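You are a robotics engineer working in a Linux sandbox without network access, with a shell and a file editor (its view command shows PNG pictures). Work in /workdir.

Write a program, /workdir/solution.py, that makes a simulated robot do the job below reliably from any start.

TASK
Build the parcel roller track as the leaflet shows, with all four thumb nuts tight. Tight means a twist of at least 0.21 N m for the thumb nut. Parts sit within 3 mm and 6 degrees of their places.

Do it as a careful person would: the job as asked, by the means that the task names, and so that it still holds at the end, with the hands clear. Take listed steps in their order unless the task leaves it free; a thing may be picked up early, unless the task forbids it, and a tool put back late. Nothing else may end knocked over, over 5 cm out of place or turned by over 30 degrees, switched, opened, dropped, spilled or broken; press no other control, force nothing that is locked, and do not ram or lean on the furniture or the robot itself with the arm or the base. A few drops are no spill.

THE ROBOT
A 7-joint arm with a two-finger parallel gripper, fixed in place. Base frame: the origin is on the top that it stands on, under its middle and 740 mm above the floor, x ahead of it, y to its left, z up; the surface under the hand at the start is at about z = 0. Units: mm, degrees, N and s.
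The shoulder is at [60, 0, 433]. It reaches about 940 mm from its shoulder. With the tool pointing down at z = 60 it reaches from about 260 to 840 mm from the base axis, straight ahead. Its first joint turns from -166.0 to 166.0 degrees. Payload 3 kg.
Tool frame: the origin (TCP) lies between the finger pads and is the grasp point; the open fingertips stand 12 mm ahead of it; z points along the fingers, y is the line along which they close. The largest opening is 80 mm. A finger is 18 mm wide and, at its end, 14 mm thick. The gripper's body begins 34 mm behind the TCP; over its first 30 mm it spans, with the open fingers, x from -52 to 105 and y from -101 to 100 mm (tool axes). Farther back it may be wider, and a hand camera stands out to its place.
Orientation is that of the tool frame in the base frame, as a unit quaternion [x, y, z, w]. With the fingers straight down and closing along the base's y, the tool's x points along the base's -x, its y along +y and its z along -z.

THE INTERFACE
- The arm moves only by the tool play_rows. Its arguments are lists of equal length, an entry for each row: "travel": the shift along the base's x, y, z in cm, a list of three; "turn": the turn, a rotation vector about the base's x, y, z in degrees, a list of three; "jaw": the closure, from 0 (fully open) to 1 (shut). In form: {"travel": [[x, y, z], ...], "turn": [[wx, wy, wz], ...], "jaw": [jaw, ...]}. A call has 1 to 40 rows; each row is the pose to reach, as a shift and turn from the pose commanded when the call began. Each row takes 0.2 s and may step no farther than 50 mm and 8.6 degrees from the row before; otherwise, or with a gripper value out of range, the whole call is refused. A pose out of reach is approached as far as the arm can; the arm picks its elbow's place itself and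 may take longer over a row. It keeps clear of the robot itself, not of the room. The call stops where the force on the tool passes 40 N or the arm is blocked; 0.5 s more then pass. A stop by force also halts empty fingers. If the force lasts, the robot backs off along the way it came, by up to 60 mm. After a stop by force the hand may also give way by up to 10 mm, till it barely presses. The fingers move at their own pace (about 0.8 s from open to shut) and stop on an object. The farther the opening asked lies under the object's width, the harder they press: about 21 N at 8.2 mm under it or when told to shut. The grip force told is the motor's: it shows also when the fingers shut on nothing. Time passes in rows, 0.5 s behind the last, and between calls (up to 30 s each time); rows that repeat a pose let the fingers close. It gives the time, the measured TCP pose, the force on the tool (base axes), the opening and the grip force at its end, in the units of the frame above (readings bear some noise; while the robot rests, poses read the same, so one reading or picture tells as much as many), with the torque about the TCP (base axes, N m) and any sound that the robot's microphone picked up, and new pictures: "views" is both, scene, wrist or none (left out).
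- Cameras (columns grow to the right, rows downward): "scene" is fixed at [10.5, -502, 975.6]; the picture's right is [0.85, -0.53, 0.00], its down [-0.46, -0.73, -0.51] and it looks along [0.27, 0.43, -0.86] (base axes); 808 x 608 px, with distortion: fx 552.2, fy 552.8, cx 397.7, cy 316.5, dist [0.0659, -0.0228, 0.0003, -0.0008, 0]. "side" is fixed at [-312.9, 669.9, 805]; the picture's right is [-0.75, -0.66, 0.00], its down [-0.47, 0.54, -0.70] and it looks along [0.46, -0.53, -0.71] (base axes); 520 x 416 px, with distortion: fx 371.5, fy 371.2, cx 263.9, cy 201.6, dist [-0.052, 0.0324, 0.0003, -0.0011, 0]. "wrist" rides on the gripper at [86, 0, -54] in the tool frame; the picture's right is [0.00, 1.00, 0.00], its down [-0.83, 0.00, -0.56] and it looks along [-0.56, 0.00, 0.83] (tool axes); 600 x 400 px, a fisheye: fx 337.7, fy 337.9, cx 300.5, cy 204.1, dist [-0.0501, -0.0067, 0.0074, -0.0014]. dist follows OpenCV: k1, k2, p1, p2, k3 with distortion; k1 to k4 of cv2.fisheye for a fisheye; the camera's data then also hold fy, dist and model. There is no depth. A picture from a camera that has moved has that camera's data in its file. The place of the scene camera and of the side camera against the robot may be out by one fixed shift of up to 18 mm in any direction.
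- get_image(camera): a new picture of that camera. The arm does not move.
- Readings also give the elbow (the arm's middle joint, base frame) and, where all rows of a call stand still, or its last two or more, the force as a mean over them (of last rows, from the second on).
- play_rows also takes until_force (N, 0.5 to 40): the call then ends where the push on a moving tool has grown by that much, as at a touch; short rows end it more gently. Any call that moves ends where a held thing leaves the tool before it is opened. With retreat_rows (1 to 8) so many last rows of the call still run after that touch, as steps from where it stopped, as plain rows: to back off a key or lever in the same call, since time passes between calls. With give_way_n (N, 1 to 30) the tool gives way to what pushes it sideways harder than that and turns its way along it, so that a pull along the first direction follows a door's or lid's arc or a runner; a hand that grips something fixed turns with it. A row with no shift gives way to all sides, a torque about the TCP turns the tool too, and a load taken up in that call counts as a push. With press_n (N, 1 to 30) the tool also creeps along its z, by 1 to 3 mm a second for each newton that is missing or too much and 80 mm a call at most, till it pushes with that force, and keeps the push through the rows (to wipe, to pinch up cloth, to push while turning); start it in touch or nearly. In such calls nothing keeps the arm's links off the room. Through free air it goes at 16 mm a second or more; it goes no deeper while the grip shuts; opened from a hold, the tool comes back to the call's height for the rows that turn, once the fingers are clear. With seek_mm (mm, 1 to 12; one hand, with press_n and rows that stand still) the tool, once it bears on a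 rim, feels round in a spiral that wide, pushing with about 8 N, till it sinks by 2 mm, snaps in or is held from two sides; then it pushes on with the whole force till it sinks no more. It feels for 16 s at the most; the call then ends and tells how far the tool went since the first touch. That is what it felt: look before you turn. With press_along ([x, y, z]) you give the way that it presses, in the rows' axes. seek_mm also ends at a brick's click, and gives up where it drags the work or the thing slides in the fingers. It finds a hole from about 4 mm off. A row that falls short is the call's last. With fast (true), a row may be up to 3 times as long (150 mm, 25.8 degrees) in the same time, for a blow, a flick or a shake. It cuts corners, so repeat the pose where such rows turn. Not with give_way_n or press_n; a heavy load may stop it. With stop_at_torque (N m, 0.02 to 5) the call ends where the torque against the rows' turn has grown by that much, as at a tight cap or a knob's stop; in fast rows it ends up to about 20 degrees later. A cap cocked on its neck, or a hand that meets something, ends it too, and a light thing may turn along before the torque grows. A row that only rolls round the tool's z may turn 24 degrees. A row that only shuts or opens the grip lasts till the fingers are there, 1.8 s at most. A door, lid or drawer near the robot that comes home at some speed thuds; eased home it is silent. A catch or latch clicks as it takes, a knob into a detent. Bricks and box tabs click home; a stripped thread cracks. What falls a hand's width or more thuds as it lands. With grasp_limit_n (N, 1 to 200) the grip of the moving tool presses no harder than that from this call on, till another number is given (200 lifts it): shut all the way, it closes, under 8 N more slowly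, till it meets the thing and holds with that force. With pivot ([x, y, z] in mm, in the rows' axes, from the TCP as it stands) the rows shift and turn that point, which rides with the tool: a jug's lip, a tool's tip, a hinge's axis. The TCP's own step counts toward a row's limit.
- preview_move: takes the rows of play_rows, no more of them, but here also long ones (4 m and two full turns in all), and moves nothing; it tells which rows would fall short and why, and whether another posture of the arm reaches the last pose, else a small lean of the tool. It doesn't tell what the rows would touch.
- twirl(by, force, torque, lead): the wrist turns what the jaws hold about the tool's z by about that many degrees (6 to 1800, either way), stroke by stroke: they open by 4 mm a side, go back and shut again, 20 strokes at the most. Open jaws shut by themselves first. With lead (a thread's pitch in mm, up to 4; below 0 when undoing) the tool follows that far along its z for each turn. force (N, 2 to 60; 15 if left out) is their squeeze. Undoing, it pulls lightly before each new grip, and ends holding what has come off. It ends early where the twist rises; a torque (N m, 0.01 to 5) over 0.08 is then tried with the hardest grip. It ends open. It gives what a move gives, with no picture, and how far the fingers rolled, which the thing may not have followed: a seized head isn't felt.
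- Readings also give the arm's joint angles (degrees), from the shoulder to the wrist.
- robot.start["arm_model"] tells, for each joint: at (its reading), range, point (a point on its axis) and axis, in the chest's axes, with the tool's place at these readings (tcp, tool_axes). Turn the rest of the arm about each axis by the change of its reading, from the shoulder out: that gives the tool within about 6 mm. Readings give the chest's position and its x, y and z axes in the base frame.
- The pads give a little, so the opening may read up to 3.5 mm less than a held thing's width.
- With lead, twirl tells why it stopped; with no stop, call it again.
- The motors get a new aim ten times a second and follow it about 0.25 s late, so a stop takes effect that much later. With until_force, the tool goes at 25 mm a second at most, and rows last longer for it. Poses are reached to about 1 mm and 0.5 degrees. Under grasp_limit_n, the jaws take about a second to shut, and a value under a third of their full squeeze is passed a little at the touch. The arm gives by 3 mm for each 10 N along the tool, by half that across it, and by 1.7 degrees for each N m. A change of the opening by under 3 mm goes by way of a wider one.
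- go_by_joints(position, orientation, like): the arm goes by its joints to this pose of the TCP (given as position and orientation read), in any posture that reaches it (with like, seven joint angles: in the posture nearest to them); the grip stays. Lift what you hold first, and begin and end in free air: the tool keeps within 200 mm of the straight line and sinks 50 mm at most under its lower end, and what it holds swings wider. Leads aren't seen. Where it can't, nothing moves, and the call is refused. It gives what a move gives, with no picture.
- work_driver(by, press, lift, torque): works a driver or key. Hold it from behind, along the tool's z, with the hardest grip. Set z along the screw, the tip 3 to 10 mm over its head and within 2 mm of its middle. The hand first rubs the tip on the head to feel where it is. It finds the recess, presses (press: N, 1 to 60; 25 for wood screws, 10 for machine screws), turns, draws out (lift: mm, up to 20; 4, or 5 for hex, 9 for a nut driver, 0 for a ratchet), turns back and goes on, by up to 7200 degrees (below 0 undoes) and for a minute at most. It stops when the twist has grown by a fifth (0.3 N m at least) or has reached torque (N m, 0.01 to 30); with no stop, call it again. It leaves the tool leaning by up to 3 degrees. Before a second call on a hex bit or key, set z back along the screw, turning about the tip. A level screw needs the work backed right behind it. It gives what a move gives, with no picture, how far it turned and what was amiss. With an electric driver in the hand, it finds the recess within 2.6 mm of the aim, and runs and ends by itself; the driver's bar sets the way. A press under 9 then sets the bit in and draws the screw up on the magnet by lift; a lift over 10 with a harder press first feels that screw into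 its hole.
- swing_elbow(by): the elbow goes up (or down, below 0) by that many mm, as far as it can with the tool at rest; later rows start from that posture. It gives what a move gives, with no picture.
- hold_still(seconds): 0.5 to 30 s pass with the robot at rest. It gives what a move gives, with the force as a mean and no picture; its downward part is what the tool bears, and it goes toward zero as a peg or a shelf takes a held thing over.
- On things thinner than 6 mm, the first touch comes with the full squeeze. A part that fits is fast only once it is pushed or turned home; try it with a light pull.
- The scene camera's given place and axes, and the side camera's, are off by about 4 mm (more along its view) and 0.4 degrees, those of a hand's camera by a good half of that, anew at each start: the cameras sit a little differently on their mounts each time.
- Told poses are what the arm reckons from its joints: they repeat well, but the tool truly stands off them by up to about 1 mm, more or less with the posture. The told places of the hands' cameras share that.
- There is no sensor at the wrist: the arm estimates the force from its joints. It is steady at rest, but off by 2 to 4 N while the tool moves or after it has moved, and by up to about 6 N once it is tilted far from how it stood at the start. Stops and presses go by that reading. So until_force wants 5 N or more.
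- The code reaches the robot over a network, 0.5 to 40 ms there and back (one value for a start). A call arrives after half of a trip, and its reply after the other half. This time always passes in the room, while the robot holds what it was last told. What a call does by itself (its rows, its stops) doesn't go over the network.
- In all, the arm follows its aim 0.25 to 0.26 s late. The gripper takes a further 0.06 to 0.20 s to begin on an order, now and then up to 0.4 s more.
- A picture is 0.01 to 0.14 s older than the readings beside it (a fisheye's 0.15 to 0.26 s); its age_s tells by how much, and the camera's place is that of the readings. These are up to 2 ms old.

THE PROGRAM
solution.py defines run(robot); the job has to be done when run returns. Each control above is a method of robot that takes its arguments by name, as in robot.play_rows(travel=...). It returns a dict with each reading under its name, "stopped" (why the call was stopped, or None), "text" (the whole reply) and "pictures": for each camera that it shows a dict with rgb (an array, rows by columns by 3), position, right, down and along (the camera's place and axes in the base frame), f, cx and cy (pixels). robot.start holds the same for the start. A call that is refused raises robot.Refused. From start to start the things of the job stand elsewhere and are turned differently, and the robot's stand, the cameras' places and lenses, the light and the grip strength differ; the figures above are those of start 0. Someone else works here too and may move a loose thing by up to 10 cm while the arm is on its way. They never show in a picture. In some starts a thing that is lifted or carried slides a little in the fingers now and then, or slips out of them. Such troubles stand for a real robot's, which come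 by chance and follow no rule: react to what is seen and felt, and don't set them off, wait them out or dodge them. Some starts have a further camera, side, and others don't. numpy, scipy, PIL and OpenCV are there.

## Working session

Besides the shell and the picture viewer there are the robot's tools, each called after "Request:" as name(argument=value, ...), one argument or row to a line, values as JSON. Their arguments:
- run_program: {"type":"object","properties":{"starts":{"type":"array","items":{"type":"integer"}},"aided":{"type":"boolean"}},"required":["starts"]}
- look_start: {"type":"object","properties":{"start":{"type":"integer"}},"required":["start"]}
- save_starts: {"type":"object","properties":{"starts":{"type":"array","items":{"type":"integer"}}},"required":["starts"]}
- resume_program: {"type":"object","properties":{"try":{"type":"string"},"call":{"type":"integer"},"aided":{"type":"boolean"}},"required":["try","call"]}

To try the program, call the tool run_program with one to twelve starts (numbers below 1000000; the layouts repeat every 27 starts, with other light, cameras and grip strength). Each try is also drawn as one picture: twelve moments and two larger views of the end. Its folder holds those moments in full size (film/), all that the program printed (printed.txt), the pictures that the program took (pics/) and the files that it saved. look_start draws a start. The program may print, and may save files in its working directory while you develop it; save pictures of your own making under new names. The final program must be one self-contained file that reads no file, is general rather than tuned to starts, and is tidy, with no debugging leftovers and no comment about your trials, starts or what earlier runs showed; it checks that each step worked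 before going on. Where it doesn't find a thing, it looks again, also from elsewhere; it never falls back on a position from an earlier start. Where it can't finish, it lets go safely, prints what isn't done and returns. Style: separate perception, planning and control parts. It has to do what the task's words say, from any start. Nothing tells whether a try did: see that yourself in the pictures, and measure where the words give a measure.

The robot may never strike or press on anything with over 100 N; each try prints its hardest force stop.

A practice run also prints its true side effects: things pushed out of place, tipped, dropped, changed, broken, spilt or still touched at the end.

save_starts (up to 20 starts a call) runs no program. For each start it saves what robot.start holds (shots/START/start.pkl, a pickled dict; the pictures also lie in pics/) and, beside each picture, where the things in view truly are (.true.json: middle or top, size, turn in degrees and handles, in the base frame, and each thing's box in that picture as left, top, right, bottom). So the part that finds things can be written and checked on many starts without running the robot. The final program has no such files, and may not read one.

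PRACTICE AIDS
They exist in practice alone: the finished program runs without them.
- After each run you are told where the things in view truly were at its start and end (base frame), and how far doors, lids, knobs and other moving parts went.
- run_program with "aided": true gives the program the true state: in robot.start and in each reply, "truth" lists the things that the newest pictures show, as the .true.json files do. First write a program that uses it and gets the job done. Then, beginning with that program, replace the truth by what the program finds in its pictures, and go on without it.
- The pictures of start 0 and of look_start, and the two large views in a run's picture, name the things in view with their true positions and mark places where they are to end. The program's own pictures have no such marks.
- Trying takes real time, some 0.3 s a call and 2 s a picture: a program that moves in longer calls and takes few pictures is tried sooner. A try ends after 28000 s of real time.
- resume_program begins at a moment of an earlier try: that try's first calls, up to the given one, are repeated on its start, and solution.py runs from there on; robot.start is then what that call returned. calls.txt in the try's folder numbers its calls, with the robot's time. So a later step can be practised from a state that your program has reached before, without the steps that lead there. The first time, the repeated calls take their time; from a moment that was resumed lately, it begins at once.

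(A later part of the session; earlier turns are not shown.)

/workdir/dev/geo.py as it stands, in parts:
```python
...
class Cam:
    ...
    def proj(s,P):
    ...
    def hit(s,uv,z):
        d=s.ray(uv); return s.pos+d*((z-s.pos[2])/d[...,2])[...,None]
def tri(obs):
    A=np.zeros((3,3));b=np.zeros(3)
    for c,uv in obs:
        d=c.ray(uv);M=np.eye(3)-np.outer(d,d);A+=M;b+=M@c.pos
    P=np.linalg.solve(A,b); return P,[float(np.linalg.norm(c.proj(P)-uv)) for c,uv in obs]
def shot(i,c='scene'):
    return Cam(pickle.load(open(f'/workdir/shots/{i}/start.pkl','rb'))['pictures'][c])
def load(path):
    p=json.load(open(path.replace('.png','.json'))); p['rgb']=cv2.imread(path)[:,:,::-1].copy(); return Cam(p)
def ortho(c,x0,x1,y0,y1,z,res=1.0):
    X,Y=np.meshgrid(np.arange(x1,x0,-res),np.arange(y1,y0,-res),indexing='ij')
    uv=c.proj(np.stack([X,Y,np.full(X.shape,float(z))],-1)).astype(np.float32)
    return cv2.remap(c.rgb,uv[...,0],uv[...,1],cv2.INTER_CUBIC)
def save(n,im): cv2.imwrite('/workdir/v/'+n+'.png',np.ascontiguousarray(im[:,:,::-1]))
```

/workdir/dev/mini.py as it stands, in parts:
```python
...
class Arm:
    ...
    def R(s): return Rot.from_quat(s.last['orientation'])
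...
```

View /workdir/v/a.png

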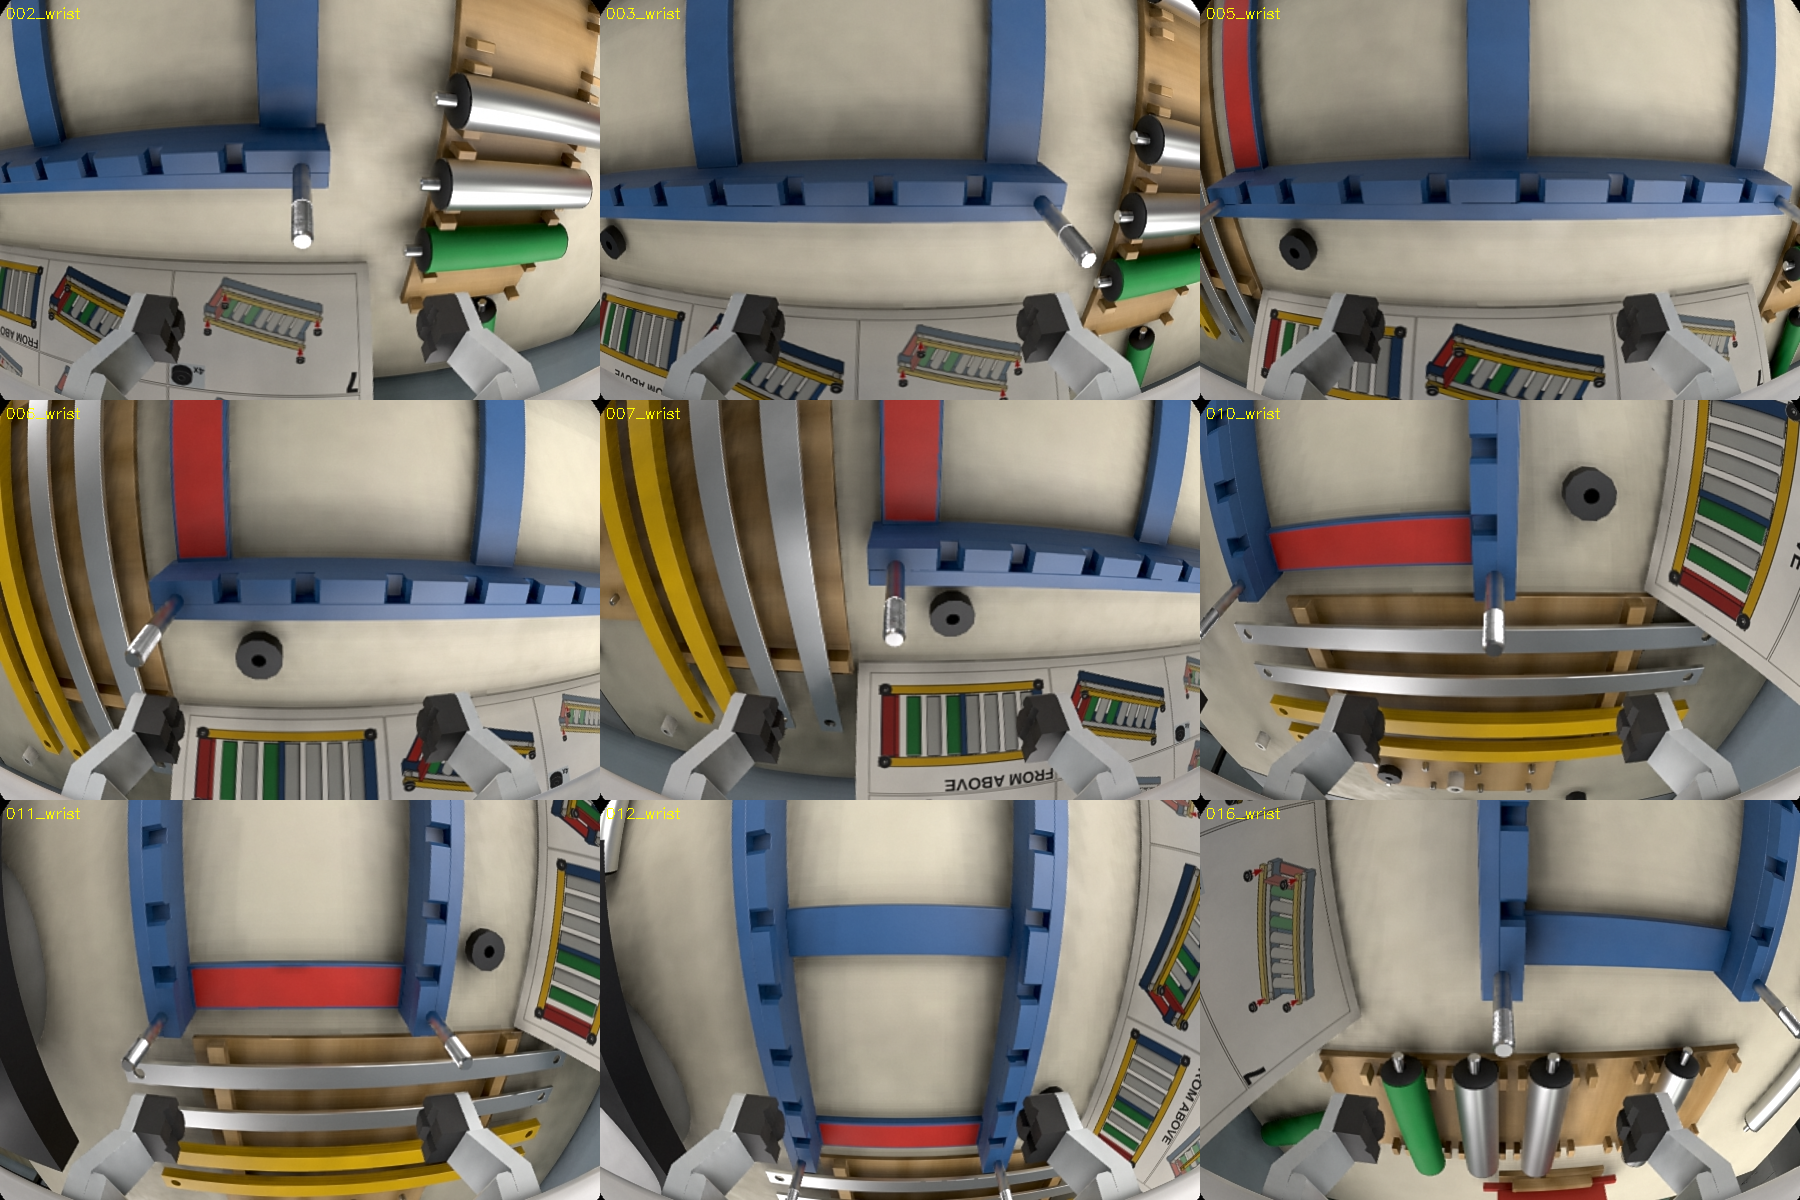

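View /workdir/v/b.png

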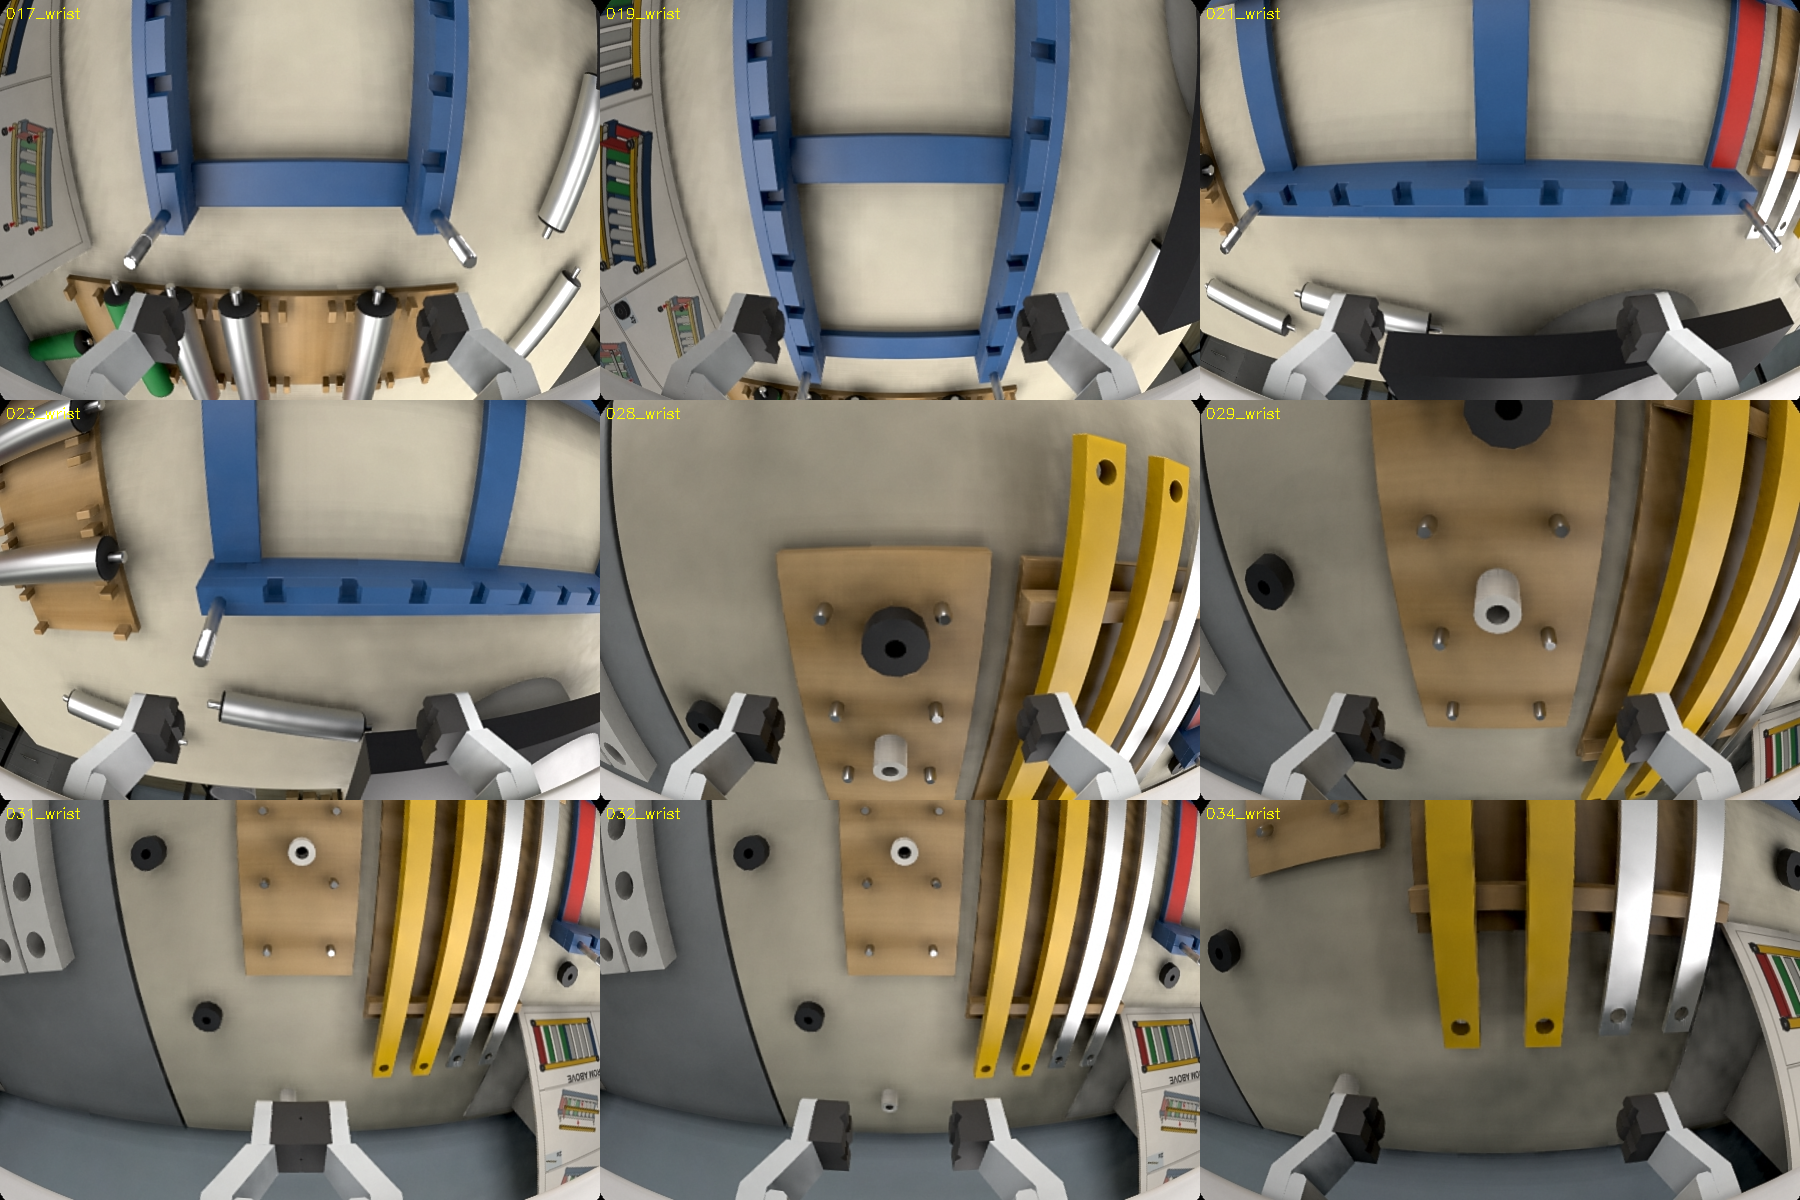

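```bash
cd /workdir/dev; python3 - <<'E'
from geo import *
D='../runs/004_start0/pics/'
def crop(n,x0,y0,x1,y1,s=4):
    c=load(D+n+'_wrist.png'); im=cv2.resize(c.rgb[y0:y1,x0:x1],None,fx=s,fy=s,interpolation=cv2.INTER_CUBIC)
    im=np.clip((im/255.)**0.75*255,0,255).astype(np.uint8)
    for x in range((x0//20+1)*20,x1,20): cv2.putText(im,str(x),(int((x-x0+.5)*s)-12,12),0,0.4,(255,255,0),1); cv2.line(im,(int((x-x0+.5)*s),14),(int((x-x0+.5)*s),22),(255,255,0))
    for y in range((y0//20+1)*20,y1,20): cv2.putText(im,str(y),(0,int((y-y0+.5)*s)),0,0.4,(255,255,0),1); cv2.line(im,(24,int((y-y0+.5)*s)),(32,int((y-y0+.5)*s)),(255,255,0))
    return im
save('a',np.vstack([np.hstack([crop('002',200,110,350,260),crop('007',250,110,400,260),crop('010',220,110,370,260)]),np.hstack([crop('016',230,110,380,260),crop('032',190,250,340,400),crop('031',225,250,375,400)])]))
E
```

```text
(no output)
```

View /workdir/v/a.png

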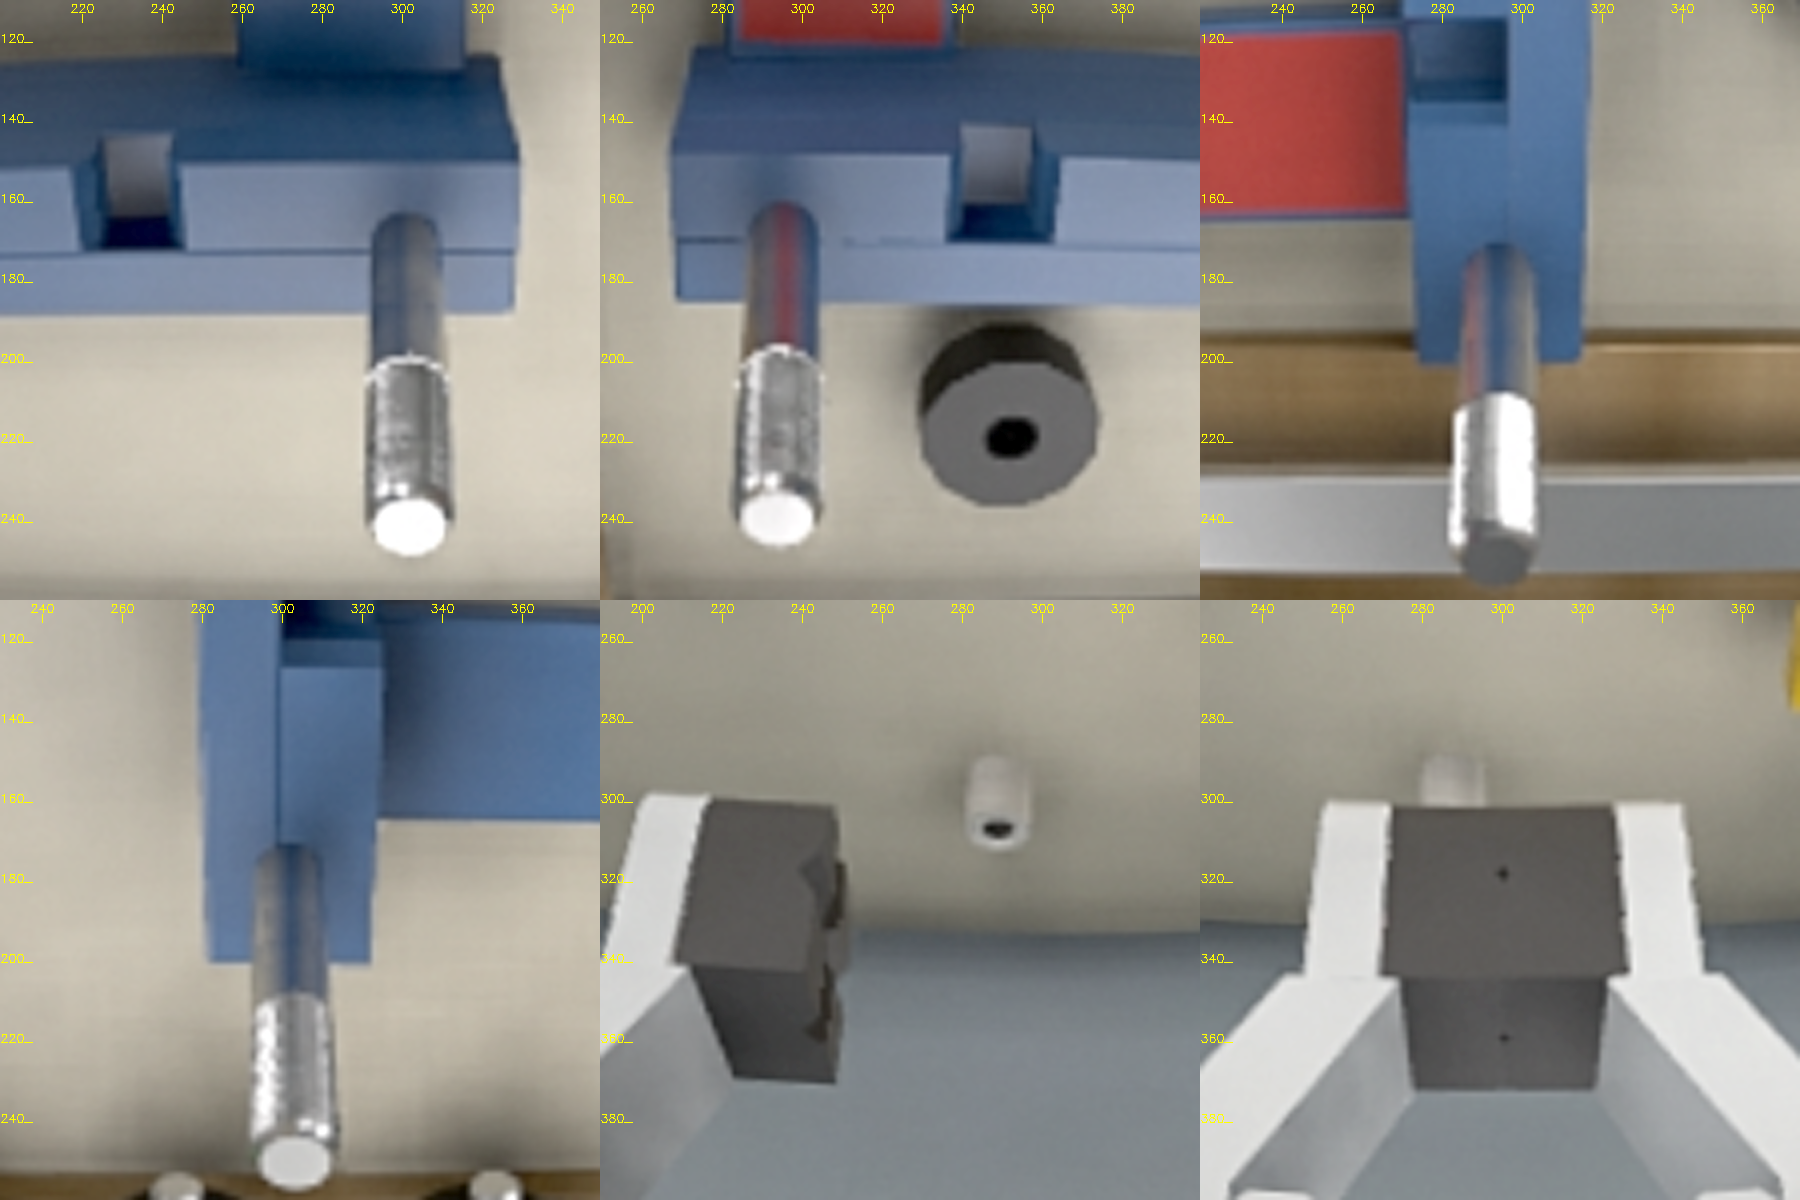

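```bash
cd /workdir/dev; python3 - <<'E'
from geo import *
np.set_printoptions(precision=1,suppress=True)
D='../runs/004_start0/pics/'
c2,c7,c10,c16=[load(D+n+'_wrist.png') for n in ('002','007','010','016')]
A=np.array
print('inner top +y',tri([(c2,A([329,149.3])),(c16,A([322,200]))]))
print('outer top +y',tri([(c2,A([327.5,187])),(c16,A([281.3,199.5]))]))
print('inner top -y',tri([(c7,A([266.8,147.3])),(c10,A([273.7,199.7]))]))
print('outer top -y',tri([(c7,A([268.3,184.3])),(c10,A([314.5,199.5]))]))
print('stud +y',tri([(c2,A([301.7,240.7])),(c16,A([303,249.3]))]))
print('stud -y',tri([(c7,A([293.5,238.7])),(c10,A([293,249.3]))]))
print('bottom inner',c2.hit(A([324,123.5]),0),c7.hit(A([272.5,120.7]),0))
for z in (32,):
  print('notch top',c2.hit(A([[217,150.7],[244.7,149.7],[219,172],[245.5,171.5]]),z), c7.hit(A([[336.5,147.7],[364.5,148.3],[336,169.5],[362.7,169.8]]),z))
for z in (18,20,22,24):
  print('notch floor',z,c2.hit(A([[225,143],[242,142.5]]),z).ravel(), c7.hit(A([[339.3,139.8],[357,140]]),z).ravel())
ims=[]
for n in ('003','005','006','012','019','021'):
    c=load(D+n+'_wrist.png'); ims.append(ortho(c,210,420,-70,340,32,0.5))
save('a',np.vstack([np.hstack(ims[i:i+2]) for i in (0,2,4)]))
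E
```

```text
inner top +y (array([382.6, 319.2,  42.1]), [2.189099245365138, 2.030724877188878])
outer top +y (array([402.4, 319.2,  41.9]), [1.6762883357662532, 1.6567205394363163])
inner top -y (array([380.8, -50. ,  41.7]), [0.20746764555738864, 0.19054583315627652])
outer top -y (array([400.6, -50.3,  41. ]), [0.10617797389825752, 0.10390336809840922])
stud +y (array([392.6, 306.5,  92.4]), [1.5435732841080667, 1.5322144383537721])
stud -y (array([391. , -37.1,  92.1]), [0.10243087972383579, 0.10036938780418761])
bottom inner [385.1 319.    0. ] [383.6 -50.9   0. ]
notch top [[386.6 264.8  32. ]
 [386.5 278.7  32. ]
 [398.6 264.4  32. ]
 [398.5 278.2  32. ]] [[385.4 -17.8  32. ]
 [385.3  -4.1  32. ]
 [397.3 -17.4  32. ]
 [397.3  -3.9  32. ]]
notch floor 18 [388.8 265.8  18.  388.7 275.   18. ] [387.3 -15.   18.  387.2  -5.6  18. ]
notch floor 20 [387.9 266.3  20.  387.9 275.4  20. ] [386.4 -15.2  20.  386.3  -6.   20. ]
notch floor 22 [387.  266.8  22.  387.  275.8  22. ] [385.6 -15.5  22.  385.4  -6.4  22. ]
notch floor 24 [386.1 267.3  24.  386.1 276.2  24. ] [384.7 -15.7  24.  384.5  -6.7  24. ]
```

View /workdir/v/a.png

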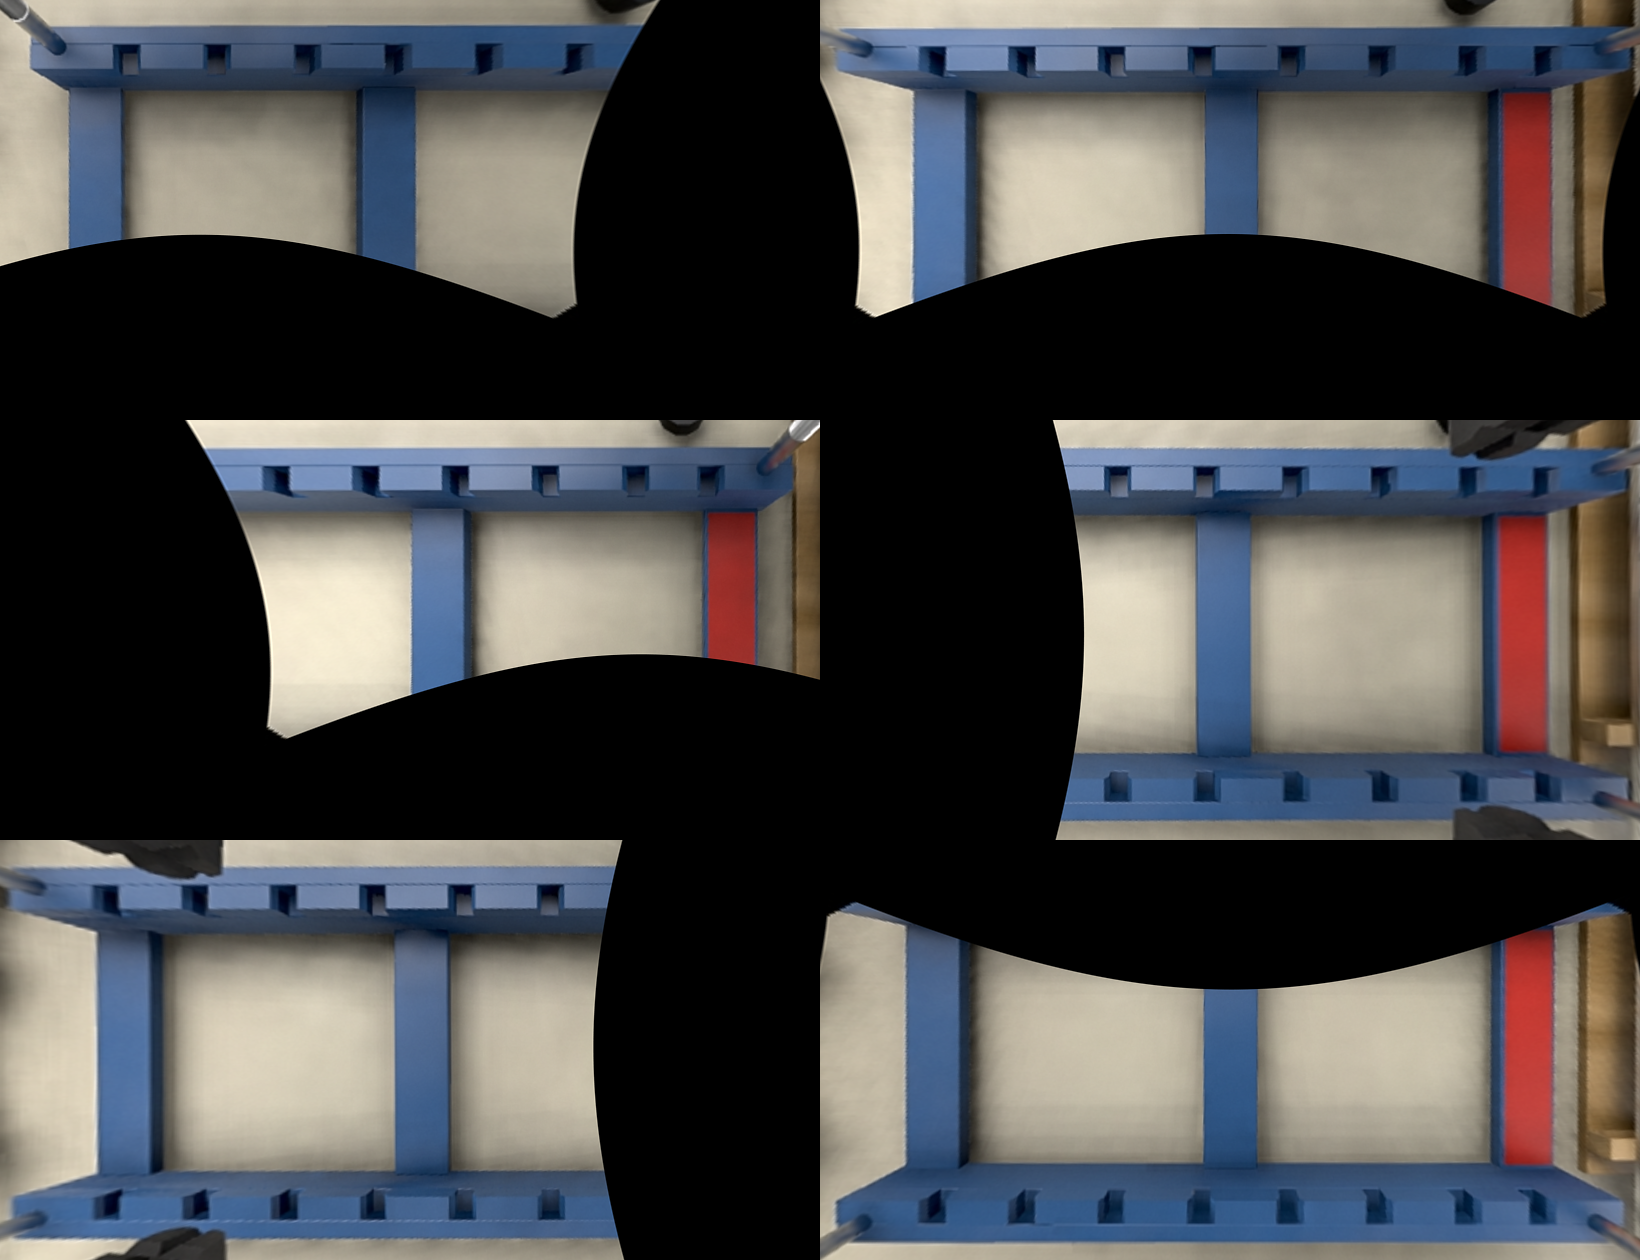

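```bash
cd /workdir
cd dev; cat > kin0.py <<'E'
import numpy as np
from scipy.spatial.transform import Rotation as Rot
DH=[(0,333,0),(0,0,-90),(0,316,90),(82.5,0,90),(-82.5,384,-90),(0,0,90),(88,0,90)]
def frames(j):
    q=np.radians(np.array(j)*[1,1,1,-1,1,-1,1]+[0,0,0,0,0,180,0])
    T=np.eye(4);T[:3,3]=[60,0,100];out=[]
    for (a,d,al),t in zip(DH,q):
        ca,sa,c,s=np.cos(np.radians(al)),np.sin(np.radians(al)),np.cos(t),np.sin(t)
        T=T@np.array([[c,-s,0,a],[s*ca,c*ca,-sa,-d*sa],[s*sa,c*sa,ca,d*ca],[0,0,0,1]]);out.append(T)
    return out
E
python3 - <<'E'
from kin0 import *
import re,pickle
np.set_printoptions(precision=2,suppress=True)
for l in open('../runs/004_start0/printed.txt').readlines()[::3]:
    m=re.findall(r'\[([^\]]*,[^\]]*)\]',l)
    p,q,f,j=[np.array(eval(x)) for x in m[-4:]]
    F=frames(j)[-1]; T=np.eye(4);T[:3,:3]=Rot.from_quat(q).as_matrix();T[:3,3]=p
    D=np.linalg.inv(F)@T; print(D[:3,3],Rot.from_matrix(D[:3,:3]).as_euler('xyz',degrees=True))
E
```

```text
[  0.     0.5  207.06] [  -0.01    0.02 -179.97]
[  0.27   0.29 207.32] [  -0.05   -0.06 -179.99]
[  0.35   0.56 207.28] [ -0.02  -0.03 179.98]
[ -0.06   0.61 206.99] [  0.11   0.01 179.98]
[ -0.2   0.5 206.7] [  -0.06    0.04 -179.94]
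[ -0.5   -0.01 206.77] [   0.13    0.11 -179.9 ]
[  0.72   0.29 206.64] [   0.04   -0.09 -179.98]
[  0.5    0.35 206.7 ] [   0.02   -0.1  -179.95]
[  0.09   0.34 206.58] [  0.11   0.   179.91]
[ -0.75  -0.01 207.37] [ -0.01   0.18 179.96]
```

```bash
cd /workdir/dev; python3 - <<'E'
from geo import *
from scipy.spatial.transform import Rotation as Rot
ims=[]
for i,cn in [(7,'scene'),(22,'scene'),(5,'scene'),(16,'scene'),(8,'scene'),(24,'scene')]:
    s=pickle.load(open(f'../shots/{i}/start.pkl','rb')); c=shot(i,cn); R=Rot.from_quat(s['orientation']); p=np.array(s['position'])
    u=c.proj(p+R.apply([20,0,-70])); sc=np.linalg.norm(c.pos-p)/c.K[0,0]*1.9
    M=np.array([[sc,0,300-sc*u[0]],[0,sc,270-sc*u[1]]]); im=cv2.warpAffine(c.rgb,M,(600,540),flags=cv2.INTER_CUBIC)
    def box(lo,hi,col):
        P=np.array([[x,y,z] for x in (lo[0],hi[0]) for y in (lo[1],hi[1]) for z in (lo[2],hi[2])]); q=(c.proj(p+R.apply(P))@M[:,:2].T+M[:,2]).astype(int)
        for a in range(8):
            for b in (1,2,4):
                if not a&b: cv2.line(im,tuple(q[a]),tuple(q[a|b]),col,1)
    box([-30,-101,-100],[30,100,-34],(255,0,0)); box([70,-22,-90],[108,22,-45],(0,255,0)); box([-52,-20,-90],[-30,20,-45],(0,0,255))
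    ims.append(im)
save('a',np.vstack([np.hstack(ims[:3]),np.hstack(ims[3:])]))
E
```

```text
(no output)
```

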